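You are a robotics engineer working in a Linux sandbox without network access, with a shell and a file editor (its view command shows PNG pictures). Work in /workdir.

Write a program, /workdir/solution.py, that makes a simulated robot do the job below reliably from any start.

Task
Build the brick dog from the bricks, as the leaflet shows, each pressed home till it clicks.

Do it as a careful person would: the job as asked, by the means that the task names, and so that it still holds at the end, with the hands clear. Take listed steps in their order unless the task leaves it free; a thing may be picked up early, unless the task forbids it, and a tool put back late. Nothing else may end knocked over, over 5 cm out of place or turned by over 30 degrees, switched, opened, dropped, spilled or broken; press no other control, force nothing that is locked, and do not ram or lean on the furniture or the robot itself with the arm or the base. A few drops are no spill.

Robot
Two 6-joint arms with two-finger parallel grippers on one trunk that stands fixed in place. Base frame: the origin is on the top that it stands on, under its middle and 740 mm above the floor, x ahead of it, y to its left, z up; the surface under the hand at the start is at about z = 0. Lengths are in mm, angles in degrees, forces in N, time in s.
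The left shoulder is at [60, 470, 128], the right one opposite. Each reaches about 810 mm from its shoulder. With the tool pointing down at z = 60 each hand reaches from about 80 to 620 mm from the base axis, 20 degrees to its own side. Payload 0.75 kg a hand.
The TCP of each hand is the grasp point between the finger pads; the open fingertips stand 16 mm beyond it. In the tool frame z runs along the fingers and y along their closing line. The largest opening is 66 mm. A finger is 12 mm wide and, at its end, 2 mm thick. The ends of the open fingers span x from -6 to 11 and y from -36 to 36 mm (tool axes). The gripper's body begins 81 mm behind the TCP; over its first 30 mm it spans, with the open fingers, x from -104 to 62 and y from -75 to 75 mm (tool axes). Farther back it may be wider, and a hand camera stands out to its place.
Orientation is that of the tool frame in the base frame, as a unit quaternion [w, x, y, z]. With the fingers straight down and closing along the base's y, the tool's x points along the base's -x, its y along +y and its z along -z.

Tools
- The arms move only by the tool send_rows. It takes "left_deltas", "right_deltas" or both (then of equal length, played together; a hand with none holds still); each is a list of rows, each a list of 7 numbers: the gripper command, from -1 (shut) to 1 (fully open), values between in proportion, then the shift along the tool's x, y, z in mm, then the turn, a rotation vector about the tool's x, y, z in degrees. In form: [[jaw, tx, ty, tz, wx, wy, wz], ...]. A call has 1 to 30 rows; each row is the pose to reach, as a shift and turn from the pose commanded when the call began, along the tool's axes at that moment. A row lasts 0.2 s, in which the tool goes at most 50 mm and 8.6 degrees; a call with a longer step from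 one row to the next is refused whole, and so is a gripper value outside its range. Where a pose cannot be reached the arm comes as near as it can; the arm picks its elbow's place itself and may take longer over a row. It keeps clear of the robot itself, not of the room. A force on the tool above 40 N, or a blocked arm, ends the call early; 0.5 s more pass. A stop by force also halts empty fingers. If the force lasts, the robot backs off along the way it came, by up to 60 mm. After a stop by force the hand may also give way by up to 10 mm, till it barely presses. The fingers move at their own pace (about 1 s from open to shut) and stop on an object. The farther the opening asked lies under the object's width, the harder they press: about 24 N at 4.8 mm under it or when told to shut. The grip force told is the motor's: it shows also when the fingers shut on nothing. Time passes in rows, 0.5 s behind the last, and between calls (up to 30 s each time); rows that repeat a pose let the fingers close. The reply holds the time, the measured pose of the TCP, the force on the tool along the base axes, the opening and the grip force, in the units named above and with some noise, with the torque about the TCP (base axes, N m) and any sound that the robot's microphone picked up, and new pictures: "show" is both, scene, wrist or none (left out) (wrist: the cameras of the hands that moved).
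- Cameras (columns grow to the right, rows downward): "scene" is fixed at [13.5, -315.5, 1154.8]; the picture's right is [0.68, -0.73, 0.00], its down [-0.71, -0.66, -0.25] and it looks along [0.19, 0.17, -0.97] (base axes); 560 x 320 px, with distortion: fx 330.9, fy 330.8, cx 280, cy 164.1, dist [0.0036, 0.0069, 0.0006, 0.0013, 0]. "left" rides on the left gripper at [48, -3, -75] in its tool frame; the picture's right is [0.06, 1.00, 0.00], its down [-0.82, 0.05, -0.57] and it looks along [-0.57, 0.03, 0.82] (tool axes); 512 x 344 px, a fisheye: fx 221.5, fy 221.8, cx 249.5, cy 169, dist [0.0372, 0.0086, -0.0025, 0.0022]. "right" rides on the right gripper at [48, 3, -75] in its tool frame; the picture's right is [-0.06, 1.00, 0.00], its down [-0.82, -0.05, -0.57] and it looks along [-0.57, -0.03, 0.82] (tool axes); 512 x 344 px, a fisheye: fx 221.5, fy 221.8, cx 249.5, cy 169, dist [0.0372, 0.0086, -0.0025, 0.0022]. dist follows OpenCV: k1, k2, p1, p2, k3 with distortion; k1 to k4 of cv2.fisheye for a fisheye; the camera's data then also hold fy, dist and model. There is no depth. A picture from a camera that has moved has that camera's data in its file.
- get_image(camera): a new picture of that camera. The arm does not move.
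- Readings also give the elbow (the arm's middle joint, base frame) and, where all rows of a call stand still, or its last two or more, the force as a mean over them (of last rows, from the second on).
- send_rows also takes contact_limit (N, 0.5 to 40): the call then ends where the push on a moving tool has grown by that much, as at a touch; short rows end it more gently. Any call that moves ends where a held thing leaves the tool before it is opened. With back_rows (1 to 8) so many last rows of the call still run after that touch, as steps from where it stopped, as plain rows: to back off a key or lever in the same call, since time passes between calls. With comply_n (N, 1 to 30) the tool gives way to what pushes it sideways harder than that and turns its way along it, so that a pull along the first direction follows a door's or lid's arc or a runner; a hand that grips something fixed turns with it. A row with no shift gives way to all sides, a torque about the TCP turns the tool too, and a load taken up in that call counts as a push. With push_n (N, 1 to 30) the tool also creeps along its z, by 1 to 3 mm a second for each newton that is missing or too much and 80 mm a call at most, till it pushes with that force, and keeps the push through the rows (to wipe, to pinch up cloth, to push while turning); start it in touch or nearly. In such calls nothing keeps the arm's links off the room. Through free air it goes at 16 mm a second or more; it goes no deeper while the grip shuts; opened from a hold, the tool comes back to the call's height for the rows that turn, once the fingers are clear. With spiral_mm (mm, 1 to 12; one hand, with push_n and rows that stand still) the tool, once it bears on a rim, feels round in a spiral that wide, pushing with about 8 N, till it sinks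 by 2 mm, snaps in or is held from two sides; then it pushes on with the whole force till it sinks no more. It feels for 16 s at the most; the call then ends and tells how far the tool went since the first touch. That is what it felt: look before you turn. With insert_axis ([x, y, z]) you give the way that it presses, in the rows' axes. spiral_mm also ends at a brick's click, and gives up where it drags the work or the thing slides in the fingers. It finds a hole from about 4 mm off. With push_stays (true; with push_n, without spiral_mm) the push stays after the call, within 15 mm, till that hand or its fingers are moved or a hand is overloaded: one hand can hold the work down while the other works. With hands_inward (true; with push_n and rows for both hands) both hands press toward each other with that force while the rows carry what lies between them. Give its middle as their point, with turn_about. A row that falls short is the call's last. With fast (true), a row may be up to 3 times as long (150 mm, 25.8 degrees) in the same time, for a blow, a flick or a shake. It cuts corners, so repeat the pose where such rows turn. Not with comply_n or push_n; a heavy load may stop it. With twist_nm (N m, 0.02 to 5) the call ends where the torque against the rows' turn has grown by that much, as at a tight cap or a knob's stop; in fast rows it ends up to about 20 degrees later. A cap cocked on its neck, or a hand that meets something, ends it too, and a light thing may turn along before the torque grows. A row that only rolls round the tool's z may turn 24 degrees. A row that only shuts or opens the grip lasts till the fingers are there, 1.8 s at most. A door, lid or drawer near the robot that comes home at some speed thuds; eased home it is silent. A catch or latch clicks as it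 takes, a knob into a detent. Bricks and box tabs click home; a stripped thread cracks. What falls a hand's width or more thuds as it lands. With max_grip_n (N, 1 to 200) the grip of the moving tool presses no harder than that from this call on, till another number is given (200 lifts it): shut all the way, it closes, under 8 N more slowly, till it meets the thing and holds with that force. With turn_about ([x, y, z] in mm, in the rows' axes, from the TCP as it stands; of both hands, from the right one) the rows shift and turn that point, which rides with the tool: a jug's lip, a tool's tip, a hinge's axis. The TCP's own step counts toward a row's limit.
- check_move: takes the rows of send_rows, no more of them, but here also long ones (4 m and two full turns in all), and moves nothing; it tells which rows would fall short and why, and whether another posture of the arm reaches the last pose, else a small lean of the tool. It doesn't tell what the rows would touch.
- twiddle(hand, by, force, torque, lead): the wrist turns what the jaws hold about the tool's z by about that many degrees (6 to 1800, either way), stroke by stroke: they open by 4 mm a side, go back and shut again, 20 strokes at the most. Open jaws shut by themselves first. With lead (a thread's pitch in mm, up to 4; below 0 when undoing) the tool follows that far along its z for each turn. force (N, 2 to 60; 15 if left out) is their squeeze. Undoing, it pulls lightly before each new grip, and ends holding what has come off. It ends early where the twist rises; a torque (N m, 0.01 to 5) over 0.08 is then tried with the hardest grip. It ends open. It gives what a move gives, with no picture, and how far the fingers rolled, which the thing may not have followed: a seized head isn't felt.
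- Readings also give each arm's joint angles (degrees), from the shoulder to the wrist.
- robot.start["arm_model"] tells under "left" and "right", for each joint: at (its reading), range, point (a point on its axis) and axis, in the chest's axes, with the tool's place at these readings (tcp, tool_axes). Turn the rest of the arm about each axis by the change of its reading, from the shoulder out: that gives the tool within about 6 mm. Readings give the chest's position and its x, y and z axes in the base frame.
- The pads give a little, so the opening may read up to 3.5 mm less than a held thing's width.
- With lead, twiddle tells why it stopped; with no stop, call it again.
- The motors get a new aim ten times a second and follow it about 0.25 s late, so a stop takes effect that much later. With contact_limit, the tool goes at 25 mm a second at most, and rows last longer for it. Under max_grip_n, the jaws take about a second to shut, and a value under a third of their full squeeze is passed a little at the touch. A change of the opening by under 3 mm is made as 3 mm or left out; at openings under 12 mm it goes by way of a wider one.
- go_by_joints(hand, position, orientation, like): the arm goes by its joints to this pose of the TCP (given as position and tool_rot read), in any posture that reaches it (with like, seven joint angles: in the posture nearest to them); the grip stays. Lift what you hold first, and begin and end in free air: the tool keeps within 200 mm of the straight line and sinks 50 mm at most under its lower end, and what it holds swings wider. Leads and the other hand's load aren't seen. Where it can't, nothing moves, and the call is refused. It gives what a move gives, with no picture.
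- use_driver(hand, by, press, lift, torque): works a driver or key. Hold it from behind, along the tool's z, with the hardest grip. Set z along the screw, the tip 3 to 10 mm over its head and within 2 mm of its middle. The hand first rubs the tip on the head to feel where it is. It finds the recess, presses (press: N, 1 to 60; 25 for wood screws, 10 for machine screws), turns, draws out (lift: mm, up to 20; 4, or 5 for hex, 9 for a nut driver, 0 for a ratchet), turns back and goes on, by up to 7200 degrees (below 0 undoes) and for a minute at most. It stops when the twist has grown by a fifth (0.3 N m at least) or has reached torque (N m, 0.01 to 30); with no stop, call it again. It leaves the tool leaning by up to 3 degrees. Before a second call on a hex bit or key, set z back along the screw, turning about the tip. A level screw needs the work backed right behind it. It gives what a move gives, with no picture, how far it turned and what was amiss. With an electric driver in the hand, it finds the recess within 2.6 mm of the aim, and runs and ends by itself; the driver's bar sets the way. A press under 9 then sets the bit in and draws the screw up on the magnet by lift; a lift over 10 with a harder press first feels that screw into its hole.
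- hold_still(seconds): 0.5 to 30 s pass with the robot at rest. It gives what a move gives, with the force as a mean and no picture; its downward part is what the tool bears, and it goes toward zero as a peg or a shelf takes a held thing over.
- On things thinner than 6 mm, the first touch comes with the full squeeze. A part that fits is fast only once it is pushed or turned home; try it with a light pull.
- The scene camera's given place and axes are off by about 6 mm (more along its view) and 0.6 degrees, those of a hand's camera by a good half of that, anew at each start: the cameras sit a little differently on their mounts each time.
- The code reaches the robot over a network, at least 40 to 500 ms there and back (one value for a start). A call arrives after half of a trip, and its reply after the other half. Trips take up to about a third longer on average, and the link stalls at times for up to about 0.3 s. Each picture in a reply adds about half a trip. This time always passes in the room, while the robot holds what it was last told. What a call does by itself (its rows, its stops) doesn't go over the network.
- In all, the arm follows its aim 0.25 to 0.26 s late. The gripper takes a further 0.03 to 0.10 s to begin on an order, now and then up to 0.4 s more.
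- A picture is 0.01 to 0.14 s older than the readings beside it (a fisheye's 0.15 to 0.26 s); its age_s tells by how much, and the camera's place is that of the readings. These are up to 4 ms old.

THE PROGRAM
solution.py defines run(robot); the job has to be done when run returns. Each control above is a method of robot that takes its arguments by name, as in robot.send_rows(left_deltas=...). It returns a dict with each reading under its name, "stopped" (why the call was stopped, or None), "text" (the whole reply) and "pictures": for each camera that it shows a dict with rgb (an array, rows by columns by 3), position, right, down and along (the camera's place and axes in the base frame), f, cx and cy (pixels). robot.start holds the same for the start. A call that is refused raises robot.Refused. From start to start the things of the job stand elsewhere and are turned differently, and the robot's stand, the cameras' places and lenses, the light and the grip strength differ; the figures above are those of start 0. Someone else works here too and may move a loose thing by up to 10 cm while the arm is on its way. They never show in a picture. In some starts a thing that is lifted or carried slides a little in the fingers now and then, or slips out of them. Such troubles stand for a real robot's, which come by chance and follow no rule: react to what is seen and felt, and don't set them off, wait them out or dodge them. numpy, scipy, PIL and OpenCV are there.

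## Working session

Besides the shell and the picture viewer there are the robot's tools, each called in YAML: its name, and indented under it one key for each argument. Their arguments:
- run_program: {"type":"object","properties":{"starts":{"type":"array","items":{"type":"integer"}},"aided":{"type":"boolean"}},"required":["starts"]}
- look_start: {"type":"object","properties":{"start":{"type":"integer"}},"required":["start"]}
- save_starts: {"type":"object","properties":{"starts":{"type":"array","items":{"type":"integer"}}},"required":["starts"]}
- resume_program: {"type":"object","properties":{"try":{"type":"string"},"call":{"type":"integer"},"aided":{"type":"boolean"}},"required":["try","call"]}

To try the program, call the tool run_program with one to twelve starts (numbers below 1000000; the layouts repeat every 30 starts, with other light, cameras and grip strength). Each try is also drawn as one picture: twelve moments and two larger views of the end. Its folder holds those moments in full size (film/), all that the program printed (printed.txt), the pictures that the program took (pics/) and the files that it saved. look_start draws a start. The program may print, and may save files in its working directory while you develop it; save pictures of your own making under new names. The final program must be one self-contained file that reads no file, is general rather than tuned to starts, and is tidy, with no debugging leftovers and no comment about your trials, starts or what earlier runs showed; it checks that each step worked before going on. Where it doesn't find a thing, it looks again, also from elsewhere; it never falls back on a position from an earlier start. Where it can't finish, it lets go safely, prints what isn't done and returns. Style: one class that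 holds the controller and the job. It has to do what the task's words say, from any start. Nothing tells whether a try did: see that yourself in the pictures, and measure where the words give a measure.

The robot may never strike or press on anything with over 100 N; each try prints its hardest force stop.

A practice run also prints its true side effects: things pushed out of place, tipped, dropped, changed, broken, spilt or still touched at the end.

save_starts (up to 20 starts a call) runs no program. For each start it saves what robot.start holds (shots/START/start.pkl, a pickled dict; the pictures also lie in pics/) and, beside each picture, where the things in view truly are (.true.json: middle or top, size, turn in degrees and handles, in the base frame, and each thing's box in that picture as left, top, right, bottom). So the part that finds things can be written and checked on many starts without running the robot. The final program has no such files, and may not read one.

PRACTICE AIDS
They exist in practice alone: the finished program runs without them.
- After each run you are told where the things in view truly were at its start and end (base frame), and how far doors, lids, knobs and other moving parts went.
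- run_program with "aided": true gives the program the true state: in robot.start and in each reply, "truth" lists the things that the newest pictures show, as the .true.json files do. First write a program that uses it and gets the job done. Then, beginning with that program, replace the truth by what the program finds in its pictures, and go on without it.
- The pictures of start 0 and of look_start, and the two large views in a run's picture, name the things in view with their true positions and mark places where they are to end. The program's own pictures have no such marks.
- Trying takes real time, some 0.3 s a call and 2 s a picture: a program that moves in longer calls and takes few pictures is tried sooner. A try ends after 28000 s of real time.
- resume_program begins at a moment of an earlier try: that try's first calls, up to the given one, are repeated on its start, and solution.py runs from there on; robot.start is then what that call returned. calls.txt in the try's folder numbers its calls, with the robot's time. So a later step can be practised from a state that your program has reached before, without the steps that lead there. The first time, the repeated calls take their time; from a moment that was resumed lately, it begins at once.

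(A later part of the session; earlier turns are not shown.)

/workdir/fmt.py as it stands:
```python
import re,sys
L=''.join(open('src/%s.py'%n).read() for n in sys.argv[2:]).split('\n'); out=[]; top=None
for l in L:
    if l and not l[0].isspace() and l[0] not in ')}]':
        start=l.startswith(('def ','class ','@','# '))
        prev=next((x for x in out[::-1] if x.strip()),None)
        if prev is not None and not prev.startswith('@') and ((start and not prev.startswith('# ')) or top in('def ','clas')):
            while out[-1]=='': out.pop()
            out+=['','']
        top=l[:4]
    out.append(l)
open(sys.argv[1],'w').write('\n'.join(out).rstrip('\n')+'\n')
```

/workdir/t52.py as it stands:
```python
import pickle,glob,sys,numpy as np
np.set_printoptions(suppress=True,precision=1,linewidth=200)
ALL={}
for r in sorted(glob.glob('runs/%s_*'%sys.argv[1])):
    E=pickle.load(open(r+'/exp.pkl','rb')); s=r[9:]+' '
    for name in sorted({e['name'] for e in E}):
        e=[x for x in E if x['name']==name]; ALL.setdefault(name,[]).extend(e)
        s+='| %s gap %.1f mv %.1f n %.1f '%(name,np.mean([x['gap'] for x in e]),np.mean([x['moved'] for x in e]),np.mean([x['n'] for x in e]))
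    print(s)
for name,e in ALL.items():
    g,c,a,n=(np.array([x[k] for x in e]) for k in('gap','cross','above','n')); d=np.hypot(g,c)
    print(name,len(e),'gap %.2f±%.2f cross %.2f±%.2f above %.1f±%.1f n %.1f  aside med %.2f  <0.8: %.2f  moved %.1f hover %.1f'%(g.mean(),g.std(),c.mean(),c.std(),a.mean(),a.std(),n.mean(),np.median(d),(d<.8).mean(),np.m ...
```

run_program:
  starts: [124,98,114,96,92,125]
  aided: true

```text
start 124: the program ran to its end; ended at 1296 s after 779 calls; force stops 0; side effects: none; picture: runs/050_start124/film.png
truly, at the start (base frame, mm): green base plate middle [186.0, -194.0, 5.0], turned 41.0 degrees; white two-by-four brick middle [441.0, -153.0, 12.0], turned 99.0 degrees; white two-by-four brick middle [356.0, -229.0, 12.0], turned 88.0 degrees; red round brick middle [214.0, -452.0, 12.0], turned 74.0 degrees; orange two-by-two brick middle [116.0, -357.0, 12.0], turned -138.0 degrees; orange two-by-two brick middle [421.0, -227.0, 12.0], turned 16.0 degrees; white two-by-eight brick middle [177.0, 196.0, 12.0], turned -64.0 degrees; orange two-by-two brick middle [217.0, -328.0, 12.0], turned -72.0 degrees; black two-by-three brick middle [372.0, -119.0, 12.0], turned -110.0 degrees; orange two-by-three brick middle [425.0, 113.0, 12.0], turned -48.0 degrees; orange two-by-two sloped brick middle [273.0, 260.0, 12.0], turned 170.0 degrees; blue two-by-three building plate middle [316.0, -375.0, 5.0], turned -116.0 degrees; white one-by-two brick middle [252.0, 61.0, 12.0], turned -158.0 degrees; white two-by-four brick middle [461.0, -404.0, 12.0], turned 157.0 degrees; orange two-by-four brick middle [276.0, 345.0, 12.0], turned -174.0 degrees; black round plate middle [393.0, -511.0, 5.0], turned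 -130.0 degrees
truly, at the end (base frame, mm): green base plate middle [173.0, -259.0, 5.0], turned 46.0 degrees; white two-by-four brick middle [173.0, -260.0, 57.0], turned 46.0 degrees; white two-by-four brick middle [173.0, -259.0, 37.0], turned 46.0 degrees; red round brick middle [214.0, -452.0, 12.0], turned 74.0 degrees; orange two-by-two brick middle [114.0, -357.0, 12.0], turned -134.0 degrees; orange two-by-two brick middle [162.0, -271.0, 95.0], turned 46.0 degrees; white two-by-eight brick middle [177.0, 196.0, 12.0], turned -64.0 degrees; orange two-by-two brick middle [331.0, -276.0, 12.0], turned 31.0 degrees; black two-by-three brick middle [372.0, -119.0, 12.0], turned -110.0 degrees; orange two-by-three brick middle [425.0, 113.0, 12.0], turned -48.0 degrees; orange two-by-two sloped brick middle [273.0, 260.0, 12.0], turned 170.0 degrees; blue two-by-three building plate middle [316.0, -375.0, 5.0], turned -116.0 degrees; white one-by-two brick middle [252.0, 61.0, 12.0], turned -158.0 degrees; white two-by-four brick middle [173.0, -259.0, 18.0], turned -134.0 degrees; orange two-by-four brick middle [173.0, -260.0, 76.0], turned 46.0 degrees; black round plate middle [393.0, -511.0, 5.0], turned -130.0 degrees
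Not finished: test over. Not on yet: orange 2x2.
parts 5 joints 5 clicks 5 unheard [] t 1296.0 cpu 64

start 98: the program ran to its end; ended at 1249 s after 558 calls; force stops 0; side effects: none; picture: runs/050_start98/film.png
truly, at the start (base frame, mm): green base plate middle [74.0, 140.0, 5.0], turned 165.0 degrees; white two-by-four brick middle [118.0, -81.0, 12.0], turned -65.0 degrees; white two-by-four brick middle [237.0, -351.0, 12.0], turned -21.0 degrees; red round brick middle [397.0, -50.0, 12.0], turned 40.0 degrees; orange two-by-two brick middle [230.0, -263.0, 12.0], turned -28.0 degrees; orange two-by-two brick middle [403.0, -205.0, 12.0], turned -96.0 degrees; white two-by-eight brick middle [415.0, 180.0, 12.0], turned 87.0 degrees; orange two-by-two brick middle [13.0, -146.0, 12.0], turned -134.0 degrees; black two-by-three brick middle [309.0, 432.0, 12.0], turned -16.0 degrees; orange two-by-three brick middle [461.0, 333.0, 12.0], turned -57.0 degrees; orange two-by-two sloped brick middle [337.0, 162.0, 12.0], turned -54.0 degrees; blue two-by-three building plate middle [297.0, -155.0, 5.0], turned -77.0 degrees; white one-by-two brick middle [311.0, 224.0, 12.0], turned -129.0 degrees; white two-by-four brick middle [261.0, 61.0, 12.0], turned -69.0 degrees; orange two-by-four brick middle [234.0, 290.0, 12.0], turned 67.0 degrees; black round plate middle [223.0, -488.0, 5.0], turned 179.0 degrees
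truly, at the end (base frame, mm): green base plate middle [83.0, 217.0, 5.0], turned 151.0 degrees; white two-by-four brick middle [83.0, 217.0, 37.0], turned -119.0 degrees; white two-by-four brick middle [83.0, 217.0, 57.0], turned 61.0 degrees; red round brick middle [397.0, -50.0, 12.0], turned 40.0 degrees; orange two-by-two brick middle [222.0, 65.0, 12.0], turned 30.0 degrees; orange two-by-two brick middle [403.0, -205.0, 12.0], turned -96.0 degrees; white two-by-eight brick middle [415.0, 180.0, 12.0], turned 87.0 degrees; orange two-by-two brick middle [13.0, -146.0, 12.0], turned -134.0 degrees; black two-by-three brick middle [309.0, 432.0, 12.0], turned -16.0 degrees; orange two-by-three brick middle [461.0, 333.0, 12.0], turned -57.0 degrees; orange two-by-two sloped brick middle [337.0, 162.0, 12.0], turned -54.0 degrees; blue two-by-three building plate middle [297.0, -155.0, 5.0], turned -77.0 degrees; white one-by-two brick middle [311.0, 224.0, 12.0], turned -129.0 degrees; white two-by-four brick middle [83.0, 217.0, 18.0], turned -119.0 degrees; orange two-by-four brick middle [83.0, 217.0, 76.0], turned 61.0 degrees; black round plate middle [223.0, -488.0, 5.0], turned 179.0 degrees
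Not finished: test over. Not on yet: orange 2x2.
parts 5 joints 5 clicks 5 unheard [] t 1249.4 cpu 68

start 114: the program ran to its end; ended at 995 s after 420 calls; force stops 1, the hardest at 40 N; side effects: none; picture: runs/050_start114/film.png
truly, at the start (base frame, mm): green base plate middle [221.0, -82.0, 5.0], turned -172.0 degrees; white two-by-four brick middle [370.0, 111.0, 12.0], turned -111.0 degrees; white two-by-four brick middle [155.0, -316.0, 12.0], turned 39.0 degrees; red round brick middle [201.0, 30.0, 12.0], turned -88.0 degrees; orange two-by-two brick middle [313.0, -282.0, 12.0], turned -62.0 degrees; orange two-by-two brick middle [339.0, -218.0, 12.0], turned -179.0 degrees; white two-by-eight brick middle [109.0, 78.0, 12.0], turned 106.0 degrees; orange two-by-two brick middle [440.0, -341.0, 12.0], turned -95.0 degrees; black two-by-three brick middle [336.0, 20.0, 12.0], turned -23.0 degrees; orange two-by-three brick middle [415.0, -36.0, 12.0], turned 95.0 degrees; orange two-by-two sloped brick middle [240.0, 243.0, 12.0], turned -59.0 degrees; blue two-by-three building plate middle [142.0, -222.0, 5.0], turned 37.0 degrees; white one-by-two brick middle [405.0, 183.0, 12.0], turned 129.0 degrees; white two-by-four brick middle [398.0, -128.0, 12.0], turned -154.0 degrees; orange two-by-four brick middle [267.0, 36.0, 12.0], turned -77.0 degrees; black round plate middle [388.0, -244.0, 5.0], turned 88.0 degrees
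truly, at the end (base frame, mm): green base plate middle [230.0, -4.0, 5.0], turned -173.0 degrees; white two-by-four brick middle [230.0, -4.0, 57.0], turned -83.0 degrees; white two-by-four brick middle [230.0, -4.0, 18.0], turned 97.0 degrees; red round brick middle [202.0, 57.0, 12.0], turned -75.0 degrees; orange two-by-two brick middle [227.0, 12.0, 95.0], turned 7.0 degrees; orange two-by-two brick middle [339.0, -218.0, 12.0], turned -179.0 degrees; white two-by-eight brick middle [108.0, 92.0, 12.0], turned 109.0 degrees; orange two-by-two brick middle [271.0, -119.0, 12.0], turned -30.0 degrees; black two-by-three brick middle [345.0, 39.0, 12.0], turned -59.0 degrees; orange two-by-three brick middle [415.0, -36.0, 12.0], turned 95.0 degrees; orange two-by-two sloped brick middle [240.0, 243.0, 12.0], turned -59.0 degrees; blue two-by-three building plate middle [142.0, -222.0, 5.0], turned 37.0 degrees; white one-by-two brick middle [405.0, 183.0, 12.0], turned 129.0 degrees; white two-by-four brick middle [230.0, -4.0, 37.0], turned -83.0 degrees; orange two-by-four brick middle [229.0, -4.0, 76.0], turned -83.0 degrees; black round plate middle [388.0, -244.0, 5.0], turned 88.0 degrees
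Not finished: test over. Not on yet: orange 2x2.
parts 5 joints 5 clicks 5 unheard [] t 995.4 cpu 57

start 96: the program ran to its end; ended at 909 s after 382 calls; force stops 0; side effects: none; picture: runs/050_start96/film.png
truly, at the start (base frame, mm): green base plate middle [311.0, -112.0, 5.0], turned -88.0 degrees; white two-by-four brick middle [472.0, -307.0, 12.0], turned -94.0 degrees; white two-by-four brick middle [508.0, -454.0, 12.0], turned -38.0 degrees; red round brick middle [244.0, -517.0, 12.0], turned 116.0 degrees; orange two-by-two brick middle [352.0, -245.0, 12.0], turned -110.0 degrees; orange two-by-two brick middle [405.0, -503.0, 12.0], turned -49.0 degrees; white two-by-eight brick middle [405.0, 107.0, 12.0], turned -111.0 degrees; orange two-by-two brick middle [463.0, -63.0, 12.0], turned 41.0 degrees; black two-by-three brick middle [178.0, 12.0, 12.0], turned 96.0 degrees; orange two-by-three brick middle [319.0, 42.0, 12.0], turned -109.0 degrees; orange two-by-two sloped brick middle [303.0, 345.0, 12.0], turned -16.0 degrees; blue two-by-three building plate middle [281.0, -265.0, 5.0], turned 120.0 degrees; white one-by-two brick middle [392.0, -30.0, 12.0], turned 56.0 degrees; white two-by-four brick middle [283.0, -366.0, 12.0], turned 112.0 degrees; orange two-by-four brick middle [568.0, 195.0, 12.0], turned 79.0 degrees; black round plate middle [157.0, -190.0, 5.0], turned -128.0 degrees
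truly, at the end (base frame, mm): green base plate middle [321.0, -56.0, 5.0], turned -83.0 degrees; white two-by-four brick middle [321.0, -56.0, 37.0], turned -83.0 degrees; white two-by-four brick middle [321.0, -56.0, 18.0], turned 97.0 degrees; red round brick middle [244.0, -517.0, 12.0], turned 116.0 degrees; orange two-by-two brick middle [320.0, -40.0, 95.0], turned -83.0 degrees; orange two-by-two brick middle [203.0, -97.0, 12.0], turned 61.0 degrees; white two-by-eight brick middle [405.0, 107.0, 12.0], turned -111.0 degrees; orange two-by-two brick middle [463.0, -63.0, 12.0], turned 41.0 degrees; black two-by-three brick middle [178.0, 12.0, 12.0], turned 96.0 degrees; orange two-by-three brick middle [316.0, 68.0, 12.0], turned -91.0 degrees; orange two-by-two sloped brick middle [303.0, 345.0, 12.0], turned -16.0 degrees; blue two-by-three building plate middle [281.0, -265.0, 5.0], turned 120.0 degrees; white one-by-two brick middle [392.0, -30.0, 12.0], turned 56.0 degrees; white two-by-four brick middle [321.0, -56.0, 57.0], turned 97.0 degrees; orange two-by-four brick middle [321.0, -56.0, 76.0], turned -83.0 degrees; black round plate middle [157.0, -190.0, 5.0], turned -128.0 degrees
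Not finished: test over. Not on yet: orange 2x2.
parts 5 joints 5 clicks 5 unheard [] t 908.5 cpu 51

start 92: the program ran to its end; ended at 472 s after 201 calls; force stops 0; side effects: beagle is still touched; picture: runs/050_start92/film.png
truly, at the start (base frame, mm): green base plate middle [243.0, 126.0, 5.0], turned 97.0 degrees; white two-by-four brick middle [305.0, -319.0, 12.0], turned -86.0 degrees; white two-by-four brick middle [156.0, -15.0, 12.0], turned 177.0 degrees; red round brick middle [63.0, -276.0, 12.0], turned -39.0 degrees; orange two-by-two brick middle [272.0, -192.0, 12.0], turned -58.0 degrees; orange two-by-two brick middle [139.0, -218.0, 12.0], turned 119.0 degrees; white two-by-eight brick middle [438.0, 118.0, 12.0], turned -151.0 degrees; orange two-by-two brick middle [355.0, -403.0, 12.0], turned -140.0 degrees; black two-by-three brick middle [208.0, 370.0, 12.0], turned -42.0 degrees; orange two-by-three brick middle [343.0, -203.0, 12.0], turned -144.0 degrees; orange two-by-two sloped brick middle [335.0, 286.0, 12.0], turned -35.0 degrees; blue two-by-three building plate middle [547.0, -436.0, 5.0], turned -83.0 degrees; white one-by-two brick middle [356.0, 217.0, 12.0], turned -42.0 degrees; white two-by-four brick middle [374.0, -49.0, 12.0], turned -31.0 degrees; orange two-by-four brick middle [456.0, 23.0, 12.0], turned -11.0 degrees; black round plate middle [210.0, -345.0, 5.0], turned -60.0 degrees
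truly, at the end (base frame, mm): green base plate middle [240.0, 138.0, 17.0], turned 92.0 degrees; white two-by-four brick middle [239.0, 137.0, 68.0], turned -88.0 degrees; white two-by-four brick middle [239.0, 138.0, 30.0], turned 92.0 degrees; red round brick middle [63.0, -276.0, 12.0], turned -39.0 degrees; orange two-by-two brick middle [239.0, 121.0, 107.0], turned 2.0 degrees; orange two-by-two brick middle [139.0, -218.0, 12.0], turned 119.0 degrees; white two-by-eight brick middle [438.0, 118.0, 12.0], turned -151.0 degrees; orange two-by-two brick middle [355.0, -403.0, 12.0], turned -140.0 degrees; black two-by-three brick middle [208.0, 370.0, 12.0], turned -42.0 degrees; orange two-by-three brick middle [343.0, -203.0, 12.0], turned -144.0 degrees; orange two-by-two sloped brick middle [335.0, 286.0, 12.0], turned -35.0 degrees; blue two-by-three building plate middle [547.0, -436.0, 5.0], turned -83.0 degrees; white one-by-two brick middle [356.0, 217.0, 12.0], turned -42.0 degrees; white two-by-four brick middle [239.0, 137.0, 49.0], turned -88.0 degrees; orange two-by-four brick middle [239.0, 137.0, 88.0], turned -88.0 degrees; black round plate middle [210.0, -345.0, 5.0], turned -60.0 degrees
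parts 5 joints 5 clicks 5 unheard [] t 471.9 cpu 30

start 125: the program ran to its end; ended at 1021 s after 431 calls; force stops 0; side effects: none; picture: runs/050_start125/film.png
truly, at the start (base frame, mm): green base plate middle [271.0, -93.0, 5.0], turned 22.0 degrees; white two-by-four brick middle [283.0, -384.0, 12.0], turned -158.0 degrees; white two-by-four brick middle [355.0, -214.0, 12.0], turned 16.0 degrees; red round brick middle [437.0, -54.0, 12.0], turned -157.0 degrees; orange two-by-two brick middle [354.0, -317.0, 12.0], turned 9.0 degrees; orange two-by-two brick middle [83.0, -329.0, 12.0], turned -72.0 degrees; white two-by-eight brick middle [286.0, 74.0, 12.0], turned 51.0 degrees; orange two-by-two brick middle [180.0, -316.0, 12.0], turned 100.0 degrees; black two-by-three brick middle [308.0, 191.0, 12.0], turned -36.0 degrees; orange two-by-three brick middle [461.0, 75.0, 12.0], turned 58.0 degrees; orange two-by-two sloped brick middle [195.0, 257.0, 12.0], turned 83.0 degrees; blue two-by-three building plate middle [455.0, -414.0, 5.0], turned 111.0 degrees; white one-by-two brick middle [535.0, 247.0, 12.0], turned -38.0 degrees; white two-by-four brick middle [469.0, -274.0, 12.0], turned -75.0 degrees; orange two-by-four brick middle [110.0, 159.0, 12.0], turned -66.0 degrees; black round plate middle [274.0, -553.0, 5.0], turned 126.0 degrees
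truly, at the end (base frame, mm): green base plate middle [334.0, -45.0, 5.0], turned 25.0 degrees; white two-by-four brick middle [334.0, -45.0, 18.0], turned -155.0 degrees; white two-by-four brick middle [334.0, -45.0, 37.0], turned 25.0 degrees; red round brick middle [456.0, -43.0, 12.0], turned -166.0 degrees; orange two-by-two brick middle [349.0, -39.0, 95.0], turned 25.0 degrees; orange two-by-two brick middle [83.0, -329.0, 12.0], turned -72.0 degrees; white two-by-eight brick middle [286.0, 74.0, 12.0], turned 51.0 degrees; orange two-by-two brick middle [344.0, -201.0, 12.0], turned 120.0 degrees; black two-by-three brick middle [308.0, 191.0, 12.0], turned -36.0 degrees; orange two-by-three brick middle [461.0, 75.0, 12.0], turned 58.0 degrees; orange two-by-two sloped brick middle [195.0, 257.0, 12.0], turned 83.0 degrees; blue two-by-three building plate middle [455.0, -414.0, 5.0], turned 111.0 degrees; white one-by-two brick middle [535.0, 247.0, 12.0], turned -38.0 degrees; white two-by-four brick middle [334.0, -45.0, 57.0], turned -155.0 degrees; orange two-by-four brick middle [334.0, -46.0, 76.0], turned 25.0 degrees; black round plate middle [274.0, -553.0, 5.0], turned 126.0 degrees
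Not finished: test over. Not on yet: orange 2x2.
parts 5 joints 5 clicks 5 unheard [] t 1020.6 cpu 47
```

```bash
cd /workdir; python t52.py 050;  tail -32 runs/050_start92/dev.txt | cut -c1-200; grep EXP runs/050_start114/dev.txt | cut -c1-190 | head -10; grep -h JAW runs/050*/dev.txt | head
```

```text
start114 | A gap 0.1 mv -1.6 n 4.9 | B gap 0.1 mv -1.8 n 3.4 | E gap 0.1 mv -2.1 n 3.1 | F gap 0.1 mv -2.4 n 2.0 | G gap 0.1 mv -2.3 n 3.1 
start124 | A gap 1.2 mv -1.9 n 4.0 | B gap 0.5 mv -1.9 n 3.6 | E gap 0.4 mv -1.9 n 3.4 | F gap 0.3 mv -1.8 n 3.1 | G gap 0.2 mv -1.8 n 2.7 
start125 | A gap 0.1 mv -1.7 n 4.6 | B gap 0.7 mv -2.4 n 3.4 | E gap 0.4 mv -2.5 n 3.9 | F gap 0.2 mv -2.4 n 2.7 | G gap 0.1 mv -2.1 n 2.9 
start92 | A gap 0.5 mv -1.5 n 3.5 | B gap 1.4 mv -2.3 n 4.0 | E gap 0.9 mv -2.5 n 2.0 | F gap 0.7 mv -2.1 n 3.0 | G gap 0.7 mv -0.9 n 3.0 
start96 | A gap -0.1 mv -1.6 n 3.3 | B gap -0.0 mv -1.7 n 2.6 | E gap -0.1 mv -1.4 n 2.9 | F gap 0.1 mv -2.0 n 1.9 | G gap 0.1 mv -1.9 n 2.3 
start98 | A gap 0.0 mv -1.4 n 4.1 | B gap 0.0 mv -1.2 n 4.4 | E gap -0.3 mv -1.4 n 4.0 | F gap -0.2 mv -1.2 n 4.0 | G gap -0.1 mv -1.4 n 2.6 
A 37 gap 0.27±0.55 cross 0.03±0.70 above 5.1±1.1 n 4.1  aside med 0.58  <0.8: 0.70  moved -1.6 hover 2.6
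B 36 gap 0.30±0.73 cross 0.27±0.98 above 4.7±0.6 n 3.5  aside med 0.43  <0.8: 0.69  moved -1.8 hover 4.4
E 36 gap 0.09±0.44 cross -0.03±0.45 above 4.5±0.4 n 3.4  aside med 0.39  <0.8: 0.83  moved -1.9 hover 4.3
F 36 gap 0.11±0.25 cross 0.04±0.60 above 4.5±0.5 n 2.8  aside med 0.40  <0.8: 0.86  moved -1.9 hover 4.7
G 36 gap 0.10±0.23 cross -0.09±0.64 above 4.4±0.5 n 2.7  aside med 0.39  <0.8: 0.92  moved -1.9 hover 4.5
[201 472] Traceback (most recent call last):
  File "solution.py", line 2316, in run
    try: J.work()
         ~~~~~~^^
  File "solution.py", line 2187, in work
    self.build()
    ~~~~~~~~~~^^
  File "solution.py", line 2377, in build
    self.persist(self.advance, lambda: self.is_done(number), 'the ' + self.steps[number].kind)
    ~~~~~~~~~~~~^^^^^^^^^^^^^^^^^^^^^^^^^^^^^^^^^^^^^^^^^^^^^^^^^^^^^^^^^^^^^^^^^^^^^^^^^^^^^^
  File "solution.py", line 2152, in persist
    action()
    ~~~~~~^^
  File "solution.py", line 2230, in advance
    super().advance()
    ~~~~~~~~~~~~~~~^^
  File "solution.py", line 2124, in advance
    self.deliver(arm, step)
    ~~~~~~~~~~~~^^^^^^^^^^^
  File "solution.py", line 2107, in deliver
    self.attach(arm, step, site)
    ~~~~~~~~~~~^^^^^^^^^^^^^^^^^
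  File "solution.py", line 2359, in attach
    r=land(self,arm,self.over_site(arm,site,STUD_HEIGHT,side*cross-(1.0 if name in 'EFG' else 0.6)*step.away),R@step.away,name)
  File "solution.py", line 2325, in land
    V=VARIANTS[name]; goal=self.joints_for(arm,target,arm.q); J=forward(arm.chain,goal)[1]
                                                                ~~~~~~~^^^^^^^^^^^^^^^^
  File "solution.py", line 451, in forward
    for k, angle in enumerate(np.radians(q - chain.at)):
                                         ~~^~~~~~~~~~
TypeError: unsupported operand type(s) for -: 'NoneType' and 'float'

[195 427] EXP A n 6 gap 0.0 cross 0.4 above 6.2 moved -1.4 -0.2 amp 3.0 [4.2 4.1 5.1 4.4 2.7 4. ] [1.5 4.3] [ 0.07  0.    0.01  0.14 -0.29 -0.12]
[202 444] EXP B n 4 gap 0.2 cross 1.0 above 6.6 moved -1.5 -0.3 amp 3.0 [5.1 5.2 3.7 4. ] [0.8 1.5] [ 0.11  0.02  0.02  0.08 -0.27 -0.05]
[212 471] EXP E n 7 gap 0.1 cross 0.2 above 4.5 moved -2.8 0.4 amp 0.0 [5.7 5.2 4.2 2.6 3.8 3.7 4.2] [0.4 2.8] [ 0.03  0.01 -0.01  0.11 -0.1   0.02]
[216 480] EXP F n 1 gap -0.0 cross 1.0 above 5.1 moved -2.1 0.3 amp 3.1 [4.4] [0.9 2.3] [ 0.02 -0.05  0.04  0.02 -0.    0.07]
[224 499] EXP G n 4 gap -0.0 cross 1.0 above 4.7 moved -2.4 0.5 amp 0.0 [5.7 3.8 4.9 4.4] [1.2 4.2 0.5 5. ] [ 0.02  0.04  0.    0.02 -0.23  0.01]
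[233 527] EXP A n 7 gap 0.2 cross 0.3 above 5.2 moved -2.2 -0.1 amp 3.1 [4.2 4.1 4.1 4.3 4.  4.6 3.7] [0.9 2.3] [ 0.1   0.   -0.12  0.12 -0.25 -0.12]
[240 544] EXP B n 4 gap 0.4 cross -0.1 above 4.4 moved -1.8 0.4 amp 3.1 [4.8 4.6 4.4 4.6] [0.3 4.6] [ 0.12  0.12 -0.1   0.08 -0.25  0.04]
[244 553] EXP E n 1 gap 0.0 cross -0.1 above 4.8 moved -1.6 0.3 amp 0.1 [2.4] [ 0.5 -0.7] [ 0.01 -0.07 -0.03  0.13 -0.09 -0.  ]
[250 568] EXP F n 3 gap 0.0 cross 0.4 above 4.7 moved -1.8 0.5 amp 3.1 [5.7 4.3 4. ] [0.6 1.2] [ 0.01  0.02 -0.04  0.03 -0.04 -0.04]
[254 577] EXP G n 1 gap 0.1 cross 0.4 above 5.7 moved -2.1 0.9 amp 0.1 [2.2] [0.9 2. ] [ 0.03 -0.05 -0.02  0.01 -0.22  0.01]
```

```bash
cd /workdir && ls && wc -l src/* && cat mk.sh && cat src/x_beside.py
```

```text
area.py
bench.py
core.py
cr2.py
crops.py
dbg.py
dd.py
dev.py
dv.py
e.py
e1.py
e2.py
ed.py
edge.py
explib.py
final.py
fmt.py
fr.py
hb.py
hm.py
hv.py
lv.py
mc.py
mk.sh
mkres.py
mock.py
pf.py
pics
plot.py
prof.py
rect.py
rooms.py
runs
shots
snap.py
solution.py
src
src_ok029
src_ok039
src_ok042
src_ok048
src_old4
src_old5
src_old6
src_old7
start0
t.py
t1.py
t10.py
t11.py
t12.py
t13.py
t14.py
t15.py
t16.py
t17.py
t18.py
t19.py
t2.py
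t20.py
t21.py
t22.py
t23.py
t24.py
t25.py
t26.py
t27.py
t28.py
t29.py
t3.py
t30.py
t31.py
t32.py
t33.py
t34.py
t35.py
t36.py
t37.py
t38.py
t39.py
t4.py
t40.py
t41.py
t42.py
t43.py
t44.py
t45.py
t46.py
t47.py
t48.py
t49.py
t5.py
t50.py
t51.py
t52.py
t6.py
t7.py
t8.py
t9.py
tmp
tools.py
tr.py
wall.py
z1.py
z2.py
z3.py
z4.py
z5.py
   165 src/c0.py
   254 src/d0.py
   121 src/dev_tail.py
    27 src/e0.py
    29 src/e1.py
   162 src/g0.py
   482 src/j0.py
   693 src/j1.py
    57 src/k0.py
    58 src/p0.py
    26 src/probe_tail.py
    23 src/r1.py
    11 src/r2.py
    38 src/r3.py
    20 src/r4.py
     8 src/r5.py
    38 src/r6.py
   383 src/v0.py
    59 src/x_beside.py
    33 src/x_drop.py
     7 src/x_ears.py
    22 src/x_odd.py
    20 src/x_probe.py
    19 src/x_pull.py
    29 src/x_state.py
    16 src/x_top.py
     3 src/z0.py
  2803 total
cd /workdir; python fmt.py core.py v0 k0 d0 g0 p0 j0 j1; python fmt.py final.py v0 k0 d0 g0 p0 j0 j1 z0
cat core.py src/dev_tail.py $1 > solution.py; cd tmp; python -c "import sys; sys.path.insert(0,'..'); import solution"
import itertools
VARIANTS=dict(A=dict(carry=0,cancel=0,swing=3,nudge=0),B=dict(carry=1,cancel=0,swing=3,nudge=0),F=dict(carry=1,cancel=0,swing=0,nudge=6.5),
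              G=dict(carry=1,cancel=1,swing=0,nudge=6.5),E=dict(carry=1,cancel=1,swing=0,nudge=4))
TRIMS={}
def land(self,arm,target,away,name):
    V=VARIANTS[name]; goal=self.joints_for(arm,target,arm.q); J=forward(arm.chain,goal)[1]
    rise,swing=np.eye(6)[1]/J[2,1],np.linalg.pinv(J[:2]*[1,0,0,0,1,0],0.1)@away*V['swing']
    along=away@J[:2]; dither=DITHER.copy()
    if V['cancel']:
        dither=min((DITHER*[a,1,1,b,c,1] for a,b,c in product((1,-1),repeat=3)),key=lambda d:abs(along@d))
    off=np.zeros(6)
    if V['nudge']:
        j=max((3,4),key=lambda j:abs(along[j])); off[j]=V['nudge']/along[j]
    trim=TRIMS.setdefault(name,np.zeros(6)) if V['carry'] else np.zeros(6); first=not trim.any(); hs=[]
    for count in range(8):
        lead=resting_lead(arm.chain,goal,-1)+trim
        path=[goal+off+HOVER*rise+lead+(1-k/10)*((-1)**k*dither+swing) for k in range(11)]
        if not self.play(arm,joint_path(arm.chain,arm.command,path[0],4)[:-1]+path): raise Setback('a move was stopped')
        height=J[2]@(arm.q-goal); miss=arm.q-goal-off-height*rise; hs.append(height)
        good=np.linalg.norm(J[:2]@miss)<0.45+0.04*count
        if V['carry']: trim-=(arm.q-goal-off-4.5*rise)/(count+(1.5 if first else 3))
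        elif not good: trim-=miss*[1,0,1,1,1,1]/(count+1.5)
        if good: break
    there=arm.command-off-0.2*np.sign(off)
    landed=there-(height+HOVER)/2*rise+[0,0.25,0,0,0,0]
    self.play(arm,(list(np.linspace(arm.command,there,6)[1:]) if V['nudge'] else [])+list(np.linspace(there,landed,7)[1:]),show=not V['carry'])
    low=[(round(J[2]@(arm.q-goal),1),arm.push)]
    for _ in range(2*V['carry']):
        height=J[2]@(arm.q-goal)
        if height>1 and arm.push<15:
            self.play(arm,list(np.linspace(arm.command,arm.command-(height+0.5)*rise,5)[1:])); low.append((round(J[2]@(arm.q-goal),1),arm.push))
    return dict(n=count+1,hs=hs,amp=abs(along@dither),end=J[:3]@(arm.q-goal),trim=trim.copy(),low=np.array(low).ravel())
_attach=Dev.attach
def attach(self,arm,step,site):
    if step.away.any():
        out=[]; cross=np.array([-step.away[1],step.away[0]])
        try:
          for k,name in enumerate('ABEFG'*7):
            side=2.5*(-1)**k; before=self.dog.seen; R=before[:2,:2]
            r=land(self,arm,self.over_site(arm,site,STUD_HEIGHT,side*cross-(1.0 if name in 'EFG' else 0.6)*step.away),R@step.away,name)
            l=self.take_stock(arm,site); mv=R.T@((self.dog.seen-before)@site[:,3])[:2]
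            r.update(name=name,gap=l.shift@step.away,cross=l.shift@cross-side,above=l.above,moved=mv@step.away,slid=mv@cross); out.append(r)
            self.say('EXP',name,'n',r['n'],'gap %.1f cross %.1f above %.1f moved %.1f %.1f amp %.1f'%(r['gap'],r['cross'],l.above,r['moved'],r['slid'],r['amp']),np.round(r['hs'],1),r['low'],r['trim'])
            self.follow(arm,[self.reach(arm,self.over_site(arm,site,15,3*step.away),arm.q)],5,show=True); self.take_stock(arm,site)
        finally: pickle.dump(out,open('exp.pkl','wb'))
        raise Defeat('test over')
    _attach(self,arm,step,site)
def build(self):
    global LEAFLET
    self.persist(self.find_dog, lambda: self.dog_seen, 'finding the plate')
    P=self.place_of(self.dog); arm=min(self.arms,key=lambda a:np.linalg.norm(P[:3,3]-a.chain.shoulder))
    out=(P[:3,3]-arm.chain.shoulder)[:2]; push=unit(out)*(-1 if np.linalg.norm(out)<400 else 1)
    dx,dy=max(((1,0),(-1,0),(0,1),(0,-1)),key=lambda d:push@P[:2,:2]@d); yaw=0 if dx else 90
    LEAFLET=[('white 2x4',0,0,1,yaw),('white 2x4',0,0,4,yaw),('white 2x4',0,0,7,yaw),('orange 2x4',0,0,10,yaw),('orange 2x2',dx,dy,13,0),('orange 2x2',-dx,-dy,13,0)]
    self.steps=leaflet_steps()
    for s in self.steps: s.overhangs=False
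    for number in range(len(self.steps)):
        self.persist(self.advance, lambda: self.is_done(number), 'the ' + self.steps[number].kind)
Dev.build=build; Dev.attach=attach
```

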